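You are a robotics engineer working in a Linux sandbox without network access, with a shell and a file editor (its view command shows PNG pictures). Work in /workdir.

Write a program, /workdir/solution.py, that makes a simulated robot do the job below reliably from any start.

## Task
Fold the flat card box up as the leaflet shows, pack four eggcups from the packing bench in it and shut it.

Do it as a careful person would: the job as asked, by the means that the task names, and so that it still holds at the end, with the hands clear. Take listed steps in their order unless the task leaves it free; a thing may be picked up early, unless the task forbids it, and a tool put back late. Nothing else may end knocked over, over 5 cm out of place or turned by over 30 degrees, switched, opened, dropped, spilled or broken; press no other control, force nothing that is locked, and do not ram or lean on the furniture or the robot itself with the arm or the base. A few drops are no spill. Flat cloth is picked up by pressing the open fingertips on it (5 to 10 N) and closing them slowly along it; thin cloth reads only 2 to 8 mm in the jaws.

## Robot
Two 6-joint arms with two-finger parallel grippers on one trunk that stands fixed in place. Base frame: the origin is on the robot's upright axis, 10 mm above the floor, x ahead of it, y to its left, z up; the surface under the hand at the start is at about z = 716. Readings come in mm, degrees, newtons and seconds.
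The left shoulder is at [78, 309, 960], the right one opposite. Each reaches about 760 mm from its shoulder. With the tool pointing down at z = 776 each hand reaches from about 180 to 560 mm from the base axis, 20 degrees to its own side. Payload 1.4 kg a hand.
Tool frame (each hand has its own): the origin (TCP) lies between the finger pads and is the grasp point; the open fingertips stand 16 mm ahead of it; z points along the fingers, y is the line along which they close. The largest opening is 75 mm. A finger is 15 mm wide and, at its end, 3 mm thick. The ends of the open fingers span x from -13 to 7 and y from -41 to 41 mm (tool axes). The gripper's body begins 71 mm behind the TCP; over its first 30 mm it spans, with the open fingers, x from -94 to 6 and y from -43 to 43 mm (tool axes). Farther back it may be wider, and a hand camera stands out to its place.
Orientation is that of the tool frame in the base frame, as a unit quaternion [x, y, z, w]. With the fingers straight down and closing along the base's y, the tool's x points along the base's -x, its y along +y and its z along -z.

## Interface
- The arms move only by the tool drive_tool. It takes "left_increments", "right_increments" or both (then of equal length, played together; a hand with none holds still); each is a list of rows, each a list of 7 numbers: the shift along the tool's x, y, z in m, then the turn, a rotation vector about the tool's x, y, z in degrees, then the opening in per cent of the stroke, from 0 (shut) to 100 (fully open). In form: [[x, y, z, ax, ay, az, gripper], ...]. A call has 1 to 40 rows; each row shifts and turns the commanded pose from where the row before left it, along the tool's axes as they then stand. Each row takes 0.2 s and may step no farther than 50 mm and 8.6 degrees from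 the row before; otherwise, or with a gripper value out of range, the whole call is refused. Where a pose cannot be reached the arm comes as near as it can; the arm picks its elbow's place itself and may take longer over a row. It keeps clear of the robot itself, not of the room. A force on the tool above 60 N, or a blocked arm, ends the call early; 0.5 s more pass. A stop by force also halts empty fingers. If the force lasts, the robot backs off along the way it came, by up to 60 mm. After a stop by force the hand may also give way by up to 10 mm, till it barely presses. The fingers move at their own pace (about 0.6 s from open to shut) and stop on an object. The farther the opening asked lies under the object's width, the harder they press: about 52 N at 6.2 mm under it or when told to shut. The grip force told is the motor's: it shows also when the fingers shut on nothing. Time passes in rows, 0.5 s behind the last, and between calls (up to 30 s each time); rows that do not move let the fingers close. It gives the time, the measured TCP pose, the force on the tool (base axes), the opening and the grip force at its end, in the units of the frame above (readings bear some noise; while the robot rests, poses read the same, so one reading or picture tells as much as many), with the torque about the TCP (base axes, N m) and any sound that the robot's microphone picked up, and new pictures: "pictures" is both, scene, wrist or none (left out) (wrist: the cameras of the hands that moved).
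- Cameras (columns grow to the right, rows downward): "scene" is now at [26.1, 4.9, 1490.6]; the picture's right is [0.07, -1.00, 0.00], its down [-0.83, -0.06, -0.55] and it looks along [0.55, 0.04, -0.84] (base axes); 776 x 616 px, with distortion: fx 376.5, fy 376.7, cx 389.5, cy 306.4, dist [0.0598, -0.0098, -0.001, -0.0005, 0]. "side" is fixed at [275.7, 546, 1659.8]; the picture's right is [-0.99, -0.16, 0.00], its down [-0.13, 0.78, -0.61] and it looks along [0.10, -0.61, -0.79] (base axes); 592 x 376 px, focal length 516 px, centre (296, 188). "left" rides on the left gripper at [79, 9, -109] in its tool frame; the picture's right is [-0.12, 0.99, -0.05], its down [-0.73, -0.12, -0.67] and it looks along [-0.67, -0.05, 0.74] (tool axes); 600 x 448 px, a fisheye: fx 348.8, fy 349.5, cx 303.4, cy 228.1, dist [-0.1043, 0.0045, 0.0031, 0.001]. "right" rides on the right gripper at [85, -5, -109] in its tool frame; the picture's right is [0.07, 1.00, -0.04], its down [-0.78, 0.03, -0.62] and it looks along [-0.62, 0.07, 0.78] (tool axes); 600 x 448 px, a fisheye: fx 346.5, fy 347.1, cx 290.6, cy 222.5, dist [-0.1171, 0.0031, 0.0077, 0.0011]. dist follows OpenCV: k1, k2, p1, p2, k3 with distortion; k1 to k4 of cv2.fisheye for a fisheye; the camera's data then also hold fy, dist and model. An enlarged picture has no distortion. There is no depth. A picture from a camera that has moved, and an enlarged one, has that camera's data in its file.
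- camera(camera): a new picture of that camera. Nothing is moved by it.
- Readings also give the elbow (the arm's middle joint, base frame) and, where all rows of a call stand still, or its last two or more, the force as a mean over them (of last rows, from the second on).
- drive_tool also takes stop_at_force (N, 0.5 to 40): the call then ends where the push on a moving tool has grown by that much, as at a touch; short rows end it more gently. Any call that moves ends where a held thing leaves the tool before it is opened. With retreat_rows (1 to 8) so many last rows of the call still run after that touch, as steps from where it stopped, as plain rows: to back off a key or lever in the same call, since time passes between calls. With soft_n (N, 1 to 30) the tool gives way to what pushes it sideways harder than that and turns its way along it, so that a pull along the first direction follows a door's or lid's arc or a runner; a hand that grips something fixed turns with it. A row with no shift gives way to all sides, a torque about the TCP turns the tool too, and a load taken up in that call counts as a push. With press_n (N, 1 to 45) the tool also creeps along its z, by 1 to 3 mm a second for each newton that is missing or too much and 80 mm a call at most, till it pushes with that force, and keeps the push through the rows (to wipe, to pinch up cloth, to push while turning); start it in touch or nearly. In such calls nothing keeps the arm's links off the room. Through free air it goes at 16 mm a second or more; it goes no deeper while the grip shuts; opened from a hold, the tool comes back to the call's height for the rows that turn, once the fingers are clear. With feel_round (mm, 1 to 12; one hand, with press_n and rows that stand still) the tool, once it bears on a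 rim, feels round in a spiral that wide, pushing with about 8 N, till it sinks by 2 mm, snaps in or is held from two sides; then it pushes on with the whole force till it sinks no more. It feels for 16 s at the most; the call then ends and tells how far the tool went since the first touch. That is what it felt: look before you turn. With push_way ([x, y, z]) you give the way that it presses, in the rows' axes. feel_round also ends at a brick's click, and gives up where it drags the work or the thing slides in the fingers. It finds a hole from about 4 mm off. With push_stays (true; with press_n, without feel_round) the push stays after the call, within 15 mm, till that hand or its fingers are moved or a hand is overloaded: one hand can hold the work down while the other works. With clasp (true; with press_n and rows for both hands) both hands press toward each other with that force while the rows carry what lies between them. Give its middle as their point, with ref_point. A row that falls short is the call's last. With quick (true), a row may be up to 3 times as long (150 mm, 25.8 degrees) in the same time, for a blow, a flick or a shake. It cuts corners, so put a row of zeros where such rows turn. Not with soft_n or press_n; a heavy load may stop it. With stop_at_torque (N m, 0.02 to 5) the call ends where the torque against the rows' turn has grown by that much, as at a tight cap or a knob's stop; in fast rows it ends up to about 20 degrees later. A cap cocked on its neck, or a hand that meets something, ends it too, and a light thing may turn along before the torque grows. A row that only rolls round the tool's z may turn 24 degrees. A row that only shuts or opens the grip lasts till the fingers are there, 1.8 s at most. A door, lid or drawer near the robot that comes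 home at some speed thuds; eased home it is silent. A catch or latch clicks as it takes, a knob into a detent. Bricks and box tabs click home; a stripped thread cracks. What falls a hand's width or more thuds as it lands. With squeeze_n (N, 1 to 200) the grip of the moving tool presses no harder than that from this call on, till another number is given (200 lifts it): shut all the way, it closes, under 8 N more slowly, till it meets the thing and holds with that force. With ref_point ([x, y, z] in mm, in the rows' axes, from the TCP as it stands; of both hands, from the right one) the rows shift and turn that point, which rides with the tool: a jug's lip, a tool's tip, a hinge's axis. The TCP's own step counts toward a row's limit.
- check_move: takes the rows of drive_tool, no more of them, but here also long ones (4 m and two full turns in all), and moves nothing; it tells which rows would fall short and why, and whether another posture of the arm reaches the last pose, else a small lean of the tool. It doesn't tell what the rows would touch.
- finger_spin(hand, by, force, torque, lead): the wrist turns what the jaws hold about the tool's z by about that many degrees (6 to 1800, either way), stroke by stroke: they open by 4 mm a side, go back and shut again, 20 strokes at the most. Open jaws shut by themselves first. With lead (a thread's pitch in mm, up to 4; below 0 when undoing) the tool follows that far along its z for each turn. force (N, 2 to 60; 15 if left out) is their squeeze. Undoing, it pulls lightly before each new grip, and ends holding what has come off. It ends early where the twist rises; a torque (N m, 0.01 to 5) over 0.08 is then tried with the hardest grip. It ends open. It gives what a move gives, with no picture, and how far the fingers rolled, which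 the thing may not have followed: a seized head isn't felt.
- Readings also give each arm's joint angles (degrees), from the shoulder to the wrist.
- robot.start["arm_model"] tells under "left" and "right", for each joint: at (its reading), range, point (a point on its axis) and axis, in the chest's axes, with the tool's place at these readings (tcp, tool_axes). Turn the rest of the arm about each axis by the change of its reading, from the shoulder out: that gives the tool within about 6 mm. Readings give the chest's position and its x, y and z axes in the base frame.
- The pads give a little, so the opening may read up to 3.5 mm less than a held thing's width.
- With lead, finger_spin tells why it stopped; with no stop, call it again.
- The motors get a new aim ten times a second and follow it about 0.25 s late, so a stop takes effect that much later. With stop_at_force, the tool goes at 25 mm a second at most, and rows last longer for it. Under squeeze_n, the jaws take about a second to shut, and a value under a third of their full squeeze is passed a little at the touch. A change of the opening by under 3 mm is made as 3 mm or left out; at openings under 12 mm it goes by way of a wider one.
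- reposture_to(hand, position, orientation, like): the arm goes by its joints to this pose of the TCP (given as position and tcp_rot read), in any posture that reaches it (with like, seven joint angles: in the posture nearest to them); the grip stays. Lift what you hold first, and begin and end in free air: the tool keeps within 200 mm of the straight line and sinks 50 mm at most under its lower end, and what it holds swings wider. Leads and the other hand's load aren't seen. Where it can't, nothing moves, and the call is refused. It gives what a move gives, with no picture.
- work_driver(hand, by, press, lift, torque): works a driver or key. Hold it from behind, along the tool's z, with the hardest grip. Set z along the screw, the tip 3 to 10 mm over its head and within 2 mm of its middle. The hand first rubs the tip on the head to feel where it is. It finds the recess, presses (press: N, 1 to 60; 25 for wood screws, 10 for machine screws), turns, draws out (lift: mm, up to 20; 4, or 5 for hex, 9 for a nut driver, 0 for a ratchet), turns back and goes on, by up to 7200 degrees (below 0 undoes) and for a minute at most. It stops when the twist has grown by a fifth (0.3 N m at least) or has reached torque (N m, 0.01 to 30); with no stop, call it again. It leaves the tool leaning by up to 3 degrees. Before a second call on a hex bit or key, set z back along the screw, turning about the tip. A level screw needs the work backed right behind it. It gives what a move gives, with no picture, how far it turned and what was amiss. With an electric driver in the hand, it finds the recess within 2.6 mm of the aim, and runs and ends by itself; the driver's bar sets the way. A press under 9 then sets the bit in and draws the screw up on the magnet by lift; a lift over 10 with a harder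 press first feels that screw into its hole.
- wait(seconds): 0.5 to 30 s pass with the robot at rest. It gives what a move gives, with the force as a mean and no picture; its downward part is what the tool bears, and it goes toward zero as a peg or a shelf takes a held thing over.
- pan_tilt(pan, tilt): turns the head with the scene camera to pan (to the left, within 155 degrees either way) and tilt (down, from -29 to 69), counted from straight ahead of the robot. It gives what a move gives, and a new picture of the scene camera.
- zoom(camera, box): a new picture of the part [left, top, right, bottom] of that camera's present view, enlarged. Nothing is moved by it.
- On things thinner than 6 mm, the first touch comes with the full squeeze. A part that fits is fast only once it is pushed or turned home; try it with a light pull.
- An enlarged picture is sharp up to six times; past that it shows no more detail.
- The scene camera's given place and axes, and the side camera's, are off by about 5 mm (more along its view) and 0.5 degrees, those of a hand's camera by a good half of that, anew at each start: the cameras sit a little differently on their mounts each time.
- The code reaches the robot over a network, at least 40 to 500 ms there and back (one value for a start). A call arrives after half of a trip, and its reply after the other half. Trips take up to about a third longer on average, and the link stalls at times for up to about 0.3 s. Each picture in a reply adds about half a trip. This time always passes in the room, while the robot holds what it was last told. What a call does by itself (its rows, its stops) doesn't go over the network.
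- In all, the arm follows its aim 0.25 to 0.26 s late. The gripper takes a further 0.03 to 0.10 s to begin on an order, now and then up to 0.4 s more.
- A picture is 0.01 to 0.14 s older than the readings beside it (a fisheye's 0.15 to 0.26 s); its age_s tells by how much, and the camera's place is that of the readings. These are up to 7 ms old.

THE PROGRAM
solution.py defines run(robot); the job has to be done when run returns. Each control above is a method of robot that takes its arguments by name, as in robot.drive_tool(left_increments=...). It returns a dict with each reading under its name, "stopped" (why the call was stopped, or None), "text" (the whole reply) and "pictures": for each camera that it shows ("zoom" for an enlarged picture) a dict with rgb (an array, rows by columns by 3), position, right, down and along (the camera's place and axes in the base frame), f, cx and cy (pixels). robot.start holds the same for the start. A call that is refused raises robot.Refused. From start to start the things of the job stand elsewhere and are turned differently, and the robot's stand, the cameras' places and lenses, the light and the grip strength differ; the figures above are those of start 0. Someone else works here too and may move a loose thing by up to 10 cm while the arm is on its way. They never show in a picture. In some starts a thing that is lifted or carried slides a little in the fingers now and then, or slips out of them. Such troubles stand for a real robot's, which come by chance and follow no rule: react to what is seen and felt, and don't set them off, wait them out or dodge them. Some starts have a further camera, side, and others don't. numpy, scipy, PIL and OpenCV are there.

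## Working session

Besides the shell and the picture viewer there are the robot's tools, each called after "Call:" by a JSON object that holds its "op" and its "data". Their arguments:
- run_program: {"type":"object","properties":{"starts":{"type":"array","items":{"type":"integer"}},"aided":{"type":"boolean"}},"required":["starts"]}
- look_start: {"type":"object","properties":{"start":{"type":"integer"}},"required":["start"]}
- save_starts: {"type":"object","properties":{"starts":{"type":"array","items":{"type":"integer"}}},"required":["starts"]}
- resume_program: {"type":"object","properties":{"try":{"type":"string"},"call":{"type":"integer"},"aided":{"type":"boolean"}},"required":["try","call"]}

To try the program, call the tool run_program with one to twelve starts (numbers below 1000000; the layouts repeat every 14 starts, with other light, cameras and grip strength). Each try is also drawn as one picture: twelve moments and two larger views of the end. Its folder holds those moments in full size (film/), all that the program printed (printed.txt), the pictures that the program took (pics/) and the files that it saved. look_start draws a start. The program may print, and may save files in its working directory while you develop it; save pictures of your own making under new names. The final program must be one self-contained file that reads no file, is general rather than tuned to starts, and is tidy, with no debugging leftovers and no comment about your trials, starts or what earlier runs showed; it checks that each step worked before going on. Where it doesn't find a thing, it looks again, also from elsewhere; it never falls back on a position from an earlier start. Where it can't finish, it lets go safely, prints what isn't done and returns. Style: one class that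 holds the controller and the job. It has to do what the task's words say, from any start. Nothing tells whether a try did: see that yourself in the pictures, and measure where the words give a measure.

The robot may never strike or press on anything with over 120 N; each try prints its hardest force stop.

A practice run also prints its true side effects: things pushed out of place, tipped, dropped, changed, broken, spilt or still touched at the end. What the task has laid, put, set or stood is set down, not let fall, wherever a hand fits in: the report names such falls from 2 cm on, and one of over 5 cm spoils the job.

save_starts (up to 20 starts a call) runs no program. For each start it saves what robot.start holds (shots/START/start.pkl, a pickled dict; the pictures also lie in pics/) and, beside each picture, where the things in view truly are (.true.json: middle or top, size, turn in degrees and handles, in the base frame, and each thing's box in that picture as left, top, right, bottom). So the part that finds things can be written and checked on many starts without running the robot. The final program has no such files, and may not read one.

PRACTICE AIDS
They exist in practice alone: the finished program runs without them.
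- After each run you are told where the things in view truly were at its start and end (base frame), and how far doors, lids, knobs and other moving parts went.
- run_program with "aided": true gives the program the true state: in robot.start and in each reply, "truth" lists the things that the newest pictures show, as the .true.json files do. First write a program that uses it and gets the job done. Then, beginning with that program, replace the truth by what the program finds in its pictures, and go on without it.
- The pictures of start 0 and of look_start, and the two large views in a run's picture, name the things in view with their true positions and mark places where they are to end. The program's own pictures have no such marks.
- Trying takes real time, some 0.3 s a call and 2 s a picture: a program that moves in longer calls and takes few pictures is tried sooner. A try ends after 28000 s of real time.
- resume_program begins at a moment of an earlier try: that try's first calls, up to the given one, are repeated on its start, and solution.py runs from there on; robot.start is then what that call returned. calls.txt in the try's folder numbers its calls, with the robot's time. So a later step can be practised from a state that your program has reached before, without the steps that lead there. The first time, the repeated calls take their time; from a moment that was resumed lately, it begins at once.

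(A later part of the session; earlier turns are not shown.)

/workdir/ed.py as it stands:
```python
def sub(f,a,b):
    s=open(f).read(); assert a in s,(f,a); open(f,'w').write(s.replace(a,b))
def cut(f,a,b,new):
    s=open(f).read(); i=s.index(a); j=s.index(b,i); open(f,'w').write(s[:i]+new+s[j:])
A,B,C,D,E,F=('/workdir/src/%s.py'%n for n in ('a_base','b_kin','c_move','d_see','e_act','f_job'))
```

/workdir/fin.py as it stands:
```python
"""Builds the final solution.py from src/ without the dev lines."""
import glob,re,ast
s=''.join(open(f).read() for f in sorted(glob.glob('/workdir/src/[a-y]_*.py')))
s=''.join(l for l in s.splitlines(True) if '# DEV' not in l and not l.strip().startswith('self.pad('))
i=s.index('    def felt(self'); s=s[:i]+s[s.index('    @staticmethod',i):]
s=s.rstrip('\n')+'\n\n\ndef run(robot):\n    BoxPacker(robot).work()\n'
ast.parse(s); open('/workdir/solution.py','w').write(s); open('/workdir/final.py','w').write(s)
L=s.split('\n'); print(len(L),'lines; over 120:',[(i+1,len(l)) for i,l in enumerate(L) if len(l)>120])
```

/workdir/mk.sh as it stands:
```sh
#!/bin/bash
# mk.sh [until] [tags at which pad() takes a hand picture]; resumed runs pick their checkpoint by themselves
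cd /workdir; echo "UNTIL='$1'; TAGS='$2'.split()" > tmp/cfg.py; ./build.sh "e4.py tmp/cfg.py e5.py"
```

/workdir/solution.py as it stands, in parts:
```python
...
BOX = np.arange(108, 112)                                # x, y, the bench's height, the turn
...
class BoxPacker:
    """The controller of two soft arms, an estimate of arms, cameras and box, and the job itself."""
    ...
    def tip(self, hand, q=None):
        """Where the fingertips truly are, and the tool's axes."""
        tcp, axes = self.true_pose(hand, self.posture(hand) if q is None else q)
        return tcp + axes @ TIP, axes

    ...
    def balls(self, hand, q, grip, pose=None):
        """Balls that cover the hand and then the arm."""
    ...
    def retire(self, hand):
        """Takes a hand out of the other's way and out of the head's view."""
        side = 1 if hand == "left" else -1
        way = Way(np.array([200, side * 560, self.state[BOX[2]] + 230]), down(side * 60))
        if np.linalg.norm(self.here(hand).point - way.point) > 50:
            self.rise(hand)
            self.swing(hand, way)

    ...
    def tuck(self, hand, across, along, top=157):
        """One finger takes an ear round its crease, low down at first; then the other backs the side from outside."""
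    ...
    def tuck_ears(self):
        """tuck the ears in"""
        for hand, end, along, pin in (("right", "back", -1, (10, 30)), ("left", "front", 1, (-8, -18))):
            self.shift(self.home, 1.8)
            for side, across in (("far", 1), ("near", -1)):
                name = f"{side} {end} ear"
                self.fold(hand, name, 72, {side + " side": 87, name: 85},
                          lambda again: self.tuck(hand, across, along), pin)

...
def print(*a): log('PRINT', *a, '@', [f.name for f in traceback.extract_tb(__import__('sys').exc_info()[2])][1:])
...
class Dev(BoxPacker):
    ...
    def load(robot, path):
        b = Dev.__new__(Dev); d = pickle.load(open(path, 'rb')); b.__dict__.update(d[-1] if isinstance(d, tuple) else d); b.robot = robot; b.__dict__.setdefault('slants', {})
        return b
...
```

```bash
cd /workdir; sed -n '412,418p;614,619p' runs/114_start201/calls.txt | cut -c1-400; cat feas.py; cat dry.py; ls runs/114_start201 | head -40
```

```text
412 1043.6 s drive_tool
413 1043.8 s zoom
414 1051.2 s drive_tool
415 1052.0 s reposture_to
416 1053.0 s reposture_to
417 1058.7 s drive_tool
418 1060.8 s drive_tool
614 1616.2 s drive_tool
615 1616.4 s zoom
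616 1622.7 s drive_tool
617 1624.0 s drive_tool
618 1627.0 s drive_tool
619 1631.6 s drive_tool
"""dry feasibility of the folding steps at work poses"""
import os,sys,pickle,numpy as np,traceback
os.chdir('/workdir/tmp/dry'); open('log.txt','w').close(); sys.path.insert(0,'/workdir')
import solution as S
from solution import *
from builtins import print
start=pickle.load(open('/workdir/shots/4/start.pkl','rb'))
V=os.environ.get("V")
class R: start=start; Refused=KeyError
S.print=lambda *a: D.out.append(a) or print("PRINT",*a)
class D(BoxPacker):
    out=[]; foot=[]
    def call(b,control,**k):
        r=dict(start,stopped=None,text='heard: click')
        for h in HANDS:
            t,A=b.chain(h,b.goal[h])[:2]; r[h+'_position']=t; r[h+'_tcp_rot']=Rotation.from_matrix(A).as_quat(); r[h+'_joint angles']=np.insert(b.goal[h],2,0); r[h+"_opening"]=max(2,b.grip[h])
        b.reply=r; b.clicks+=1; return r
    def posture(b,h): return b.goal[h]
    def settle(b,h): b.aim[h],b.goal[h],b.force[h]=b.read_pose(h),b.joints(h),FREE
    def pad(b,t,*a):
        if t[:2]=='a ' and os.environ.get('M'): b.out.append(t[2:])
    def overview(b): pass
    def is_shut(b): b.k=getattr(b,"k",0)+1; return b.k>1
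    def shoot(b,*a): pass
    def measure(b,*a): return True
    def seek_cups(b):
        for h in HANDS: b.retire(h)
    def clear_cups(b): pass
    def look(b,folds={},*p):
        for n,v in folds.items(): b.state[FOLD[n]]=v
        return 100
    def choose(b,h,o,w,*a):
        o=BoxPacker.choose(b,h,o,w,*a); m=b.margin(h,w(o),b.obstacles(),*a[1:])
        if V and a[1:] and a[1] is not None: b.out.append("H%d/%d/%d/%d"%o)
        if m<2: b.out.append('%s:%.0f%s'%(traceback.extract_stack()[-2].name[:7],m,'' if m<-50 else 'jebxta'[b.rooms.argmin()]))
        return o
    def play(b,tracks,**o):
        n=len(next(iter(tracks.values()))); g=tg=99
        for k in list(range(0,n,3))+[n-1]:
            B=[b.balls(h,*(tracks[h][k][:2] if h in tracks else (b.goal[h],b.grip[h]))) for h in HANDS]
            g=min(g,b.gap(*B)); tg=min(tg,*map(b.trunk_gap,B))
            for p in np.vstack(B):
                d=p[2]-b.state[BOX[2]]-42
                if d<p[3]: b.foot.append((*b.local(p[:3])[:2],np.sqrt(p[3]**2-max(d,0)**2)))
        if g<8 or tg<8: b.out.append('%s:G%.0f/T%.0f'%([f.name for f in traceback.extract_stack() if f.name not in('play','move','visit','swing','rise','both')][-1][:7],g,tg))
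        d=max(np.abs(b.levers(h,q)@f/STIFFNESS).max() for h in tracks for q,_,f in tracks[h])
        if d>30: b.out.append('%s:D%.0f'%([f.name for f in traceback.extract_stack() if f.name not in('play','move','visit','swing','rise','both')][-1][:7],d))
        d=min(b.trunk_gap(b.balls(h,q+b.give(h,q,f),g)) for h in tracks for q,g,f in tracks[h])
        if d<28: b.out.append('%s:AIM%.0f'%([f.name for f in traceback.extract_stack() if f.name not in('play','move','visit','swing','rise','both')][-1][:7],d))
        BoxPacker.play(b,tracks,**o)
def go(x,y,th,steps=('fetch_blank','break_creases','raise_sides','tuck_ears','fold_front','fold_back','fold_lid','lift_lid','shut')):
    b=D(R); b.out=[]; b.state[BOX]=(x,y,722,th); b.home=np.array([x,y,th]); b.edges=[(heading(7),float(os.environ.get("E",200)))]
    for h in HANDS: b.retire(h)
    for s in steps:
        try: getattr(b,s)()
        except RuntimeError as e: b.out.append('FAIL '+s+' '+str(e)[4:9]); b.force={h:FREE for h in HANDS}
    print(x,y,th,*b.out,flush=True); return b
if __name__=='__main__':
    for a in sys.argv[1:]: b=go(*map(float,a.split(',')))
    np.save('foot.npy',np.array(D.foot))
"""dry run of solution.py with an ideal arm and no vision"""
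import os,sys,pickle,numpy as np
os.makedirs('/workdir/tmp/dry',exist_ok=True); os.chdir('/workdir/tmp/dry'); open('log.txt','w').close(); sys.path.insert(0,'/workdir')
import solution as S
from scipy.spatial.transform import Rotation
start=pickle.load(open('/workdir/shots/4/start.pkl','rb'))
class Any(dict):
    def __missing__(s,k): return {'now':20.}
def call(b,control,**k):
    b.ncall+=1; r=dict(start,stopped=None); b.fresh=set()
    if hasattr(b,'goal'):
      for h in S.HANDS:
        t,A=b.chain(h,b.goal[h])[:2]; r[h+'_position']=t; r[h+'_tcp_rot']=Rotation.from_matrix(A).as_quat(); r[h+'_joint angles']=np.insert(b.goal[h],2,0); r[h+'_opening']=b.grip[h]
    r['pictures']=dict(start['pictures'],zoom=start['pictures']['scene']); b.reply=r; return r
S.Dev.call=call; S.Dev.shoot=S.BoxPacker.shoot; S.Dev.fit=S.BoxPacker.fit=lambda b,p,*a,**k:(100,100); S.Dev.tell=lambda *a:0; S.Dev.save=lambda *a:0; S.truebox=lambda b:b.state[S.BOX[[0,1,3]]]; S.sync=S.look=lambda *a,**k:0
class R: start=start
S.run(R); print(open('log.txt').read())
calls.txt
ck_break_creases.pkl
ck_fetch_blank.pkl
ck_fold_back.pkl
ck_fold_front.pkl
ck_fold_lid.pkl
ck_gauge_arms.pkl
ck_get_ready.pkl
ck_lift_lid.pkl
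ck_pack.pkl
ck_raise_sides.pkl
ck_shut.pkl
ck_tuck_ears.pkl
film
film.png
log.txt
m036.pkl
m086.pkl
m092.pkl
m102.pkl
m106.pkl
m117.pkl
m127.pkl
m185.pkl
m191.pkl
m201.pkl
m205.pkl
m211.pkl
m221.pkl
m225.pkl
m231.pkl
m241.pkl
m251.pkl
m255.pkl
m261.pkl
m271.pkl
m275.pkl
m281.pkl
m291.pkl
m301.pkl
```

```bash
cd /workdir; sed -n 1,200p dev.py | grep -n -E 'def (save|load)' -A12 | head -60; sed -n 1,213p src/a_base.py | grep -n -E 'SAFE|ALOFT|def down' -A3 | head -50
```

```text
80:    def save(self, tag):
81-        pickle.dump(self.dump(), open('ck_%s.pkl' % tag, 'wb')); log('== checkpoint', tag, 'call', self.ncall, 't', self.reply['t'], self.truth())
82-    @staticmethod
83:    def load(robot, path):
84-        b = Dev.__new__(Dev); d = pickle.load(open(path, 'rb')); b.__dict__.update(d[-1] if isinstance(d, tuple) else d); b.robot = robot; b.__dict__.setdefault('slants', {})
85-        return b
86-    def play(self, tracks, **o):
87-        n = len(next(iter(tracks.values()))); g = 999; tg = 999
88-        for k in list(range(0, n, 3)) + [n - 1]:
89-            B = [self.balls(h, *(tracks[h][k][:2] if h in tracks else (self.goal[h], self.grip[h]))) for h in HANDS]
90-            g = min(g, self.gap(*B)); tg = min(tg, *map(self.trunk_gap, B))
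91-        if g < 15 or tg < 12: log('   !! gap %.0f trunk %.0f' % (g, tg))
92-        BoxPacker.play(self, tracks, **o)
93-def run(robot):
94-    try: main(robot)
95-    except Exception: log(traceback.format_exc(limit=-4))
31:SAFE = 75.0                                              # the height at which a hand clears all things
32:ALOFT = 90.0                                             # how high an eggcup is carried
33-PRESS = 35.0                                             # how hard the fingers bear on the bench to prise an edge up
34-MOMENT = 145.0                                           # N mm that bend a crease
35-KEEP = 0.55                                              # the share of a bend that a crease keeps
--
114:def down(yaw, lean=0.0, toward=0.0):
115-    """Tool axes: fingers down with the camera looking along yaw, then leant so that they point toward a bearing."""
116-    return turn(lean * heading(toward - 90)) @ turn(yaw * EZ) @ np.diag([-1.0, 1.0, -1.0])
117-
```

```bash
cd /workdir; cat > tmp/s1.py <<'EOF'
import os,sys,pickle,numpy as np
os.chdir('/workdir/tmp/dry'); sys.path.insert(0,'/workdir')
import solution as S
from solution import *
from builtins import print
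np.set_printoptions(precision=0,suppress=True,linewidth=200)
class R: pass
for run,dx in (('114_start201',0),('114_start201',8)):
    b=Dev.load(R,'/workdir/runs/%s/ck_raise_sides.pkl'%run)
    b.state[BOX[0]]+=dx
    def play(tracks,**o):
        for h,t in tracks.items():
            for k,(q,g,f) in enumerate(t):
                B=b.balls(h,q,g); x,y,z,r=B[:34].T
                gp=np.hypot(np.maximum(x-155,0),np.maximum(z-850,0))-r
                if show and (k>len(t)-12): print(k+1,len(t),b.tip(h,q)[0],q,'trunk',gp.min().round(),gp.argmin(),B[gp.argmin()], 'arm',B[34:38].tolist().__len__(), B[34:40][:,0].min().round())
            b.goal[h],b.grip[h],b.force[h]=t[-1]
    b.play=play; b.gauge_slack=lambda h:0; b.check_arrival=lambda h:0; b.pad=lambda *a:0; b.call=lambda *a,**k:0
    show=0; b.retire('left'); show=1
    b.move_=b.move
    def mv(*a,**k):
        b.move_(*a,**k); raise KeyError
    b.move=mv
    try: BoxPacker.tuck(b,'left',-1,1)
    except KeyError: pass
    print(b.state[BOX], b.home)
EOF
./py tmp/s1.py; grep -h 'would meet the robot' runs/1[01]*_*/log.txt | sed 's/.*>> [0-9]* //' | cut -c1-12 | sort | uniq -c; grep -c 'would meet the robot' runs/1[01]*_*/log.txt | grep -v ':0'
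```

```text
16 26 [347. 270. 860.] [ -2.  -0. 131.  30.  70. -28.] trunk 102.0 24 [242. 347. 942.  24.] arm 4 162.0
17 26 [342. 249. 854.] [  2.  -1. 133.  27.  69. -30.] trunk 95.0 24 [242. 337. 932.  24.] arm 4 158.0
18 26 [335. 229. 847.] [  6.  -2. 136.  24.  68. -31.] trunk 89.0 24 [242. 326. 922.  24.] arm 4 154.0
19 26 [326. 209. 841.] [ 10.  -3. 139.  21.  67. -33.] trunk 82.0 24 [241. 316. 912.  24.] arm 4 149.0
20 26 [315. 191. 835.] [ 14.  -4. 142.  17.  65. -35.] trunk 75.0 24 [239. 306. 902.  24.] arm 4 145.0
21 26 [303. 173. 828.] [ 17.  -4. 145.  14.  64. -36.] trunk 68.0 24 [237. 296. 892.  24.] arm 4 140.0
22 26 [289. 157. 822.] [ 21.  -5. 148.  11.  63. -38.] trunk 61.0 24 [234. 286. 881.  24.] arm 4 135.0
23 26 [274. 142. 816.] [ 25.  -5. 151.   7.  62. -39.] trunk 55.0 24 [231. 277. 871.  24.] arm 4 131.0
24 26 [258. 129. 809.] [ 29.  -5. 154.   3.  61. -41.] trunk 49.0 24 [227. 267. 861.  24.] arm 4 127.0
25 26 [240. 117. 802.] [ 33.  -5. 157.  -1.  59. -43.] trunk 39.0 18 [207. 158. 886.  24.] arm 4 123.0
26 26 [222. 107. 796.] [ 36.  -5. 160.  -5.  58. -44.] trunk 21.0 18 [191. 153. 878.  24.] arm 4 120.0
1 3 [222. 107. 778.] [ 36.   1. 162. -12.  58. -44.] trunk 13.0 18 [191. 153. 860.  24.] arm 4 138.0
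2 3 [222. 107. 761.] [ 36.   7. 163. -20.  58. -44.] trunk 11.0 18 [190. 153. 842.  24.] arm 4 157.0
3 3 [222. 107. 744.] [ 36.  14. 164. -28.  58. -44.] trunk 11.0 20 [190. 128. 848.  24.] arm 4 177.0
[361.  -8. 719.   2.] [370.  -5.   0.]
16 26 [351. 274. 860.] [ -2.   1. 130.  30.  70. -29.] trunk 105.0 24 [245. 351. 942.  24.] arm 4 166.0
17 26 [346. 253. 854.] [  1.  -0. 132.  27.  68. -31.] trunk 99.0 24 [246. 341. 932.  24.] arm 4 163.0
18 26 [339. 232. 847.] [  5.  -1. 135.  24.  67. -32.] trunk 92.0 24 [246. 330. 922.  24.] arm 4 159.0
19 26 [330. 212. 841.] [  9.  -2. 138.  21.  66. -34.] trunk 86.0 24 [246. 320. 912.  24.] arm 4 155.0
20 26 [320. 194. 835.] [ 13.  -2. 141.  18.  65. -36.] trunk 80.0 24 [245. 309. 902.  24.] arm 4 151.0
21 26 [309. 176. 829.] [ 16.  -3. 144.  15.  64. -37.] trunk 74.0 24 [243. 299. 892.  24.] arm 4 146.0
22 26 [295. 159. 822.] [ 20.  -3. 146.  11.  62. -39.] trunk 68.0 24 [241. 289. 881.  24.] arm 4 142.0
23 26 [281. 144. 816.] [ 24.  -4. 149.   8.  61. -41.] trunk 62.0 24 [238. 279. 871.  24.] arm 4 138.0
24 26 [265. 130. 809.] [ 28.  -4. 152.   4.  60. -42.] trunk 56.0 24 [234. 269. 861.  24.] arm 4 134.0
25 26 [248. 117. 802.] [ 31.  -4. 155.  -0.  59. -44.] trunk 46.0 18 [215. 159. 886.  24.] arm 4 131.0
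26 26 [230. 107. 796.] [ 35.  -3. 158.  -4.  58. -46.] trunk 28.0 18 [199. 153. 877.  24.] arm 4 128.0
1 3 [230. 107. 778.] [ 35.   2. 160. -11.  58. -46.] trunk 21.0 18 [199. 153. 860.  24.] arm 4 145.0
2 3 [230. 107. 761.] [ 35.   8. 161. -19.  58. -46.] trunk 20.0 18 [199. 153. 842.  24.] arm 4 163.0
3 3 [230. 107. 744.] [ 35.  15. 162. -26.  58. -46.] trunk 19.0 20 [198. 128. 848.  24.] arm 4 182.0
[369.  -8. 719.   2.] [370.  -5.   0.]
     14 left hand ou
      1 right hand o
runs/100_start161/log.txt:1
runs/101_start173/log.txt:1
runs/101_start176/log.txt:1
runs/114_start201/log.txt:12
```

```bash
cd /workdir; cat > tmp/s2.py <<'EOF'
import os,sys,pickle,glob,numpy as np
os.chdir('/workdir/tmp/dry'); sys.path.insert(0,'/workdir')
import solution as S
from solution import *
from builtins import print
np.set_printoptions(precision=0,suppress=True,linewidth=200)
class R: pass
for d in sorted(glob.glob('/workdir/runs/11[34]_*'),key=lambda d:int(d.split('start')[1])%14):
    b=Dev.load(R,d+'/ck_tuck_ears.pkl'); p=b.paper; q=p[np.abs(p[:,1]+75)<285]
    print(d[14:],int(d.split('start')[1])%14,b.home,b.state[BOX],'paper',q[q[:,0].argmin()])
EOF
./py tmp/s2.py; ls runs/114_start201/film
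```

```text
113_start224 0 [398.  -5.   0.] [395.  -2. 719.   0.] paper [ 640. -314.]
113_start225 1 [398.  -5.   0.] [391. -17. 730.  -1.] paper [ 672. -122.]
113_start226 2 [398.  -5.   0.] [399.  -6. 727.  -1.] paper [ 752. -106.]
113_start227 3 [398.  -5.   0.] [389. -15. 724.  -1.] paper [760. -50.]
114_start228 4 [398.  -5.   0.] [397.  -6. 720.   0.] paper [ 640. -186.]
113_start214 4 [398.  -5.   0.] [402. -12. 720.  -2.] paper [ 648. -314.]
114_start172 4 [398.  -5.   0.] [387.  -3. 720.   0.] paper [ 640. -298.]
114_start214 4 [398.  -5.   0.] [393. -21. 720.  -3.] paper [ 648. -314.]
114_start229 5 [370.  -5.   0.] [378.  -7. 719.  -2.] paper [536.  38.]
114_start201 5 [370.  -5.   0.] [366.  -4. 719.   0.] paper [544.  -2.]
114_start230 6 [398.  -5.   0.] [388. -13. 721.  -1.] paper [624. -98.]
114_start217 7 [398.  -5.   0.] [399. -15. 730.  -1.] paper [584. -66.]
114_start231 7 [398.  -5.   0.] [397.  -5. 734.  -0.] paper [576. -58.]
113_start217 7 [398.  -5.   0.] [396. -21. 730.  -3.] paper [584. -66.]
114_start232 8 [398.  -5.   0.] [397.  -1. 729.  -0.] paper [ 624. -354.]
113_start218 8 [398.  -5.   0.] [392. -18. 728.  -2.] paper [ 624. -354.]
114_start233 9 [398.  -5.   0.] [409.  -2. 731.  -0.] paper [ 664. -122.]
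113_start219 9 [398.  -5.   0.] [405.  -3. 734.  -0.] paper [664. -98.]
113_start220 10 [398.  -5.   0.] [396.  -1. 734.  -0.] paper [ 688. -354.]
114_start234 10 [398.  -5.   0.] [401.  -2. 736.   0.] paper [ 688. -354.]
113_start221 11 [398.  -5.   0.] [404.  -5. 733.  -2.] paper [ 672. -354.]
113_start222 12 [398.  -5.   0.] [403. -11. 738.  -0.] paper [ 704. -306.]
114_start237 13 [398.  -5.   0.] [391. -15. 734.  -1.] paper [ 752. -242.]
113_start223 13 [398.  -5.   0.] [395. -12. 733.  -2.] paper [ 744. -210.]
00_0s.png
01_72s.png
02_152s.png
03_392s.png
04_676s.png
05_885s.png
06_1124s.png
07_1397s.png
08_1691s.png
09_1954s.png
10_2075s.png
11_2212s.png
```

View /workdir/runs/114_start201/film.png

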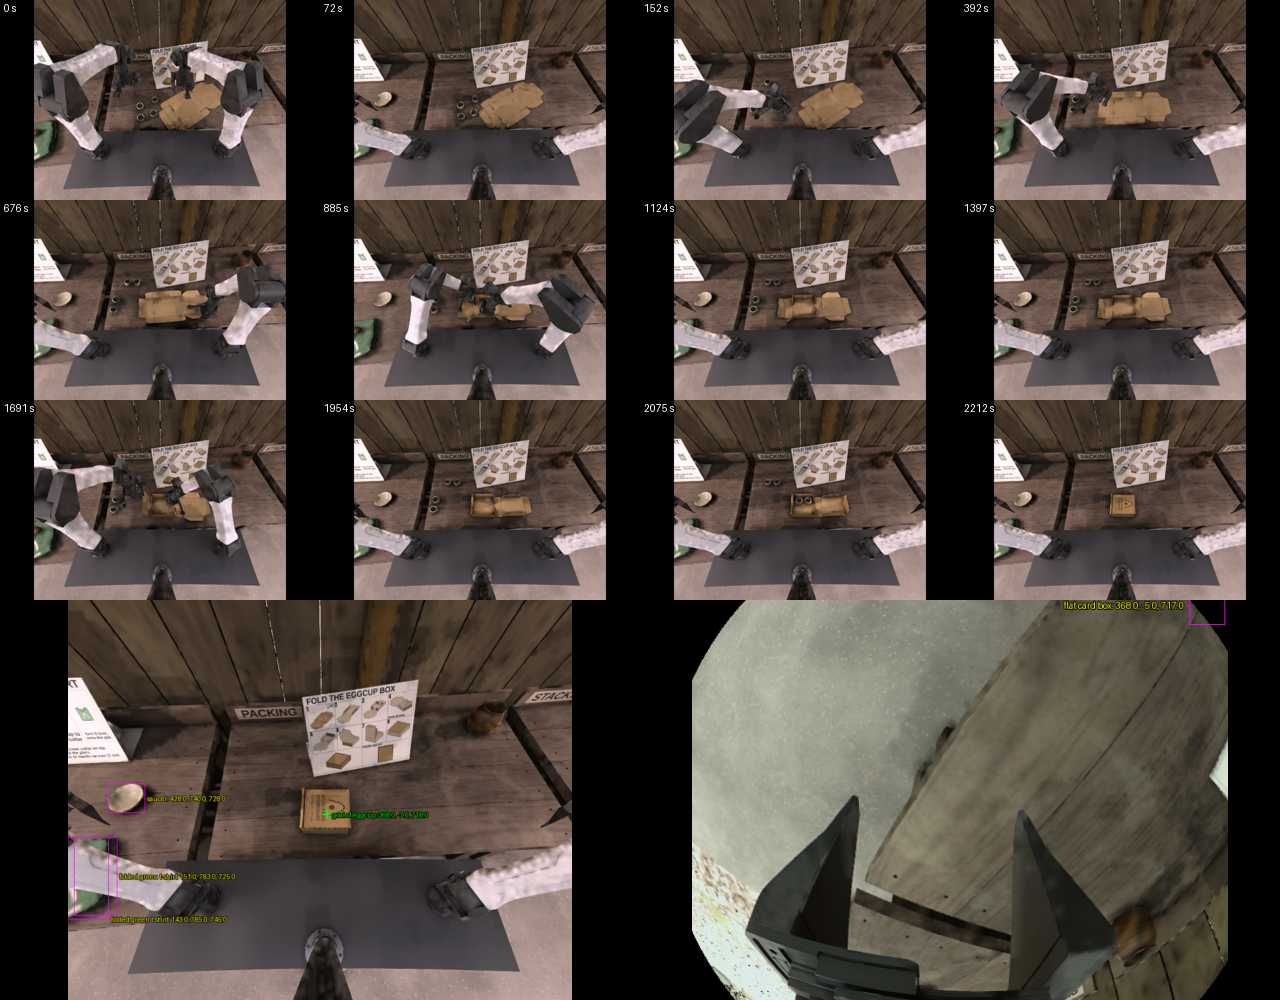

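```bash
cd /workdir; cp -r src tmp/src_114; cat > tmp/e.py <<'EOF'
from ed import *
sub(F,'''        """tuck the ears in"""
''','''        """tuck the ears in"""
        self.home[0] = max(self.home[0], 382)                            # the near ears need room from the trunk
''')
EOF
./py tmp/e.py; ./mk.sh; ./py feas.py 382,-5,0 398,-5,0; python3 fin.py; python3 lint.py; wc solution.py; grep -n -E 'DEV|log\(|self\.pad|truth|open\(' solution.py; cp solution.py tmp/final_115.py
```

```text
382.0 -5.0 0.0 prise:1t prise:AIM11 prise:-1t prise:AIM12 hold:1x
398.0 -5.0 0.0 prise:AIM24 prise:-1t prise:AIM12 view:AIM26 view:AIM25 hold:1x
1686 lines; over 120: []
unused globals {'run'}
unused members {'__init__'}
undefined members set()
tuck_ears unused {'again'}
fold_front unused {'again'}
fold_front act unused args {'again'}
lift_lid unused {'again'}
no docstring: ['unit', 'skew', 'turn_vector', 'heading', 'bearing', 'panel_at', '__init__', 'read_pose', 'levers', 'gap', 'call', 'pixels', 'behind_arms', 'check_arrival', 'packed', 'run']
 1685 11994 96236 solution.py
712:        light, rings = np.log(cv2.GaussianBlur(view[..., 1:].mean(2), (0, 0), 1.2) + 20), np.zeros((4, *view.shape[:2]))
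732:        view = np.log(cv2.blur(self.bench_map(picture, CUP_RADIUS, corner, free.shape, 1.0), (3, 3)) + 10)
753:        light, edges = np.log(picture["rgb"] + 20.0), []
804:            room = min(room, -4 * np.log(np.exp(-rooms / 4).sum()))
```

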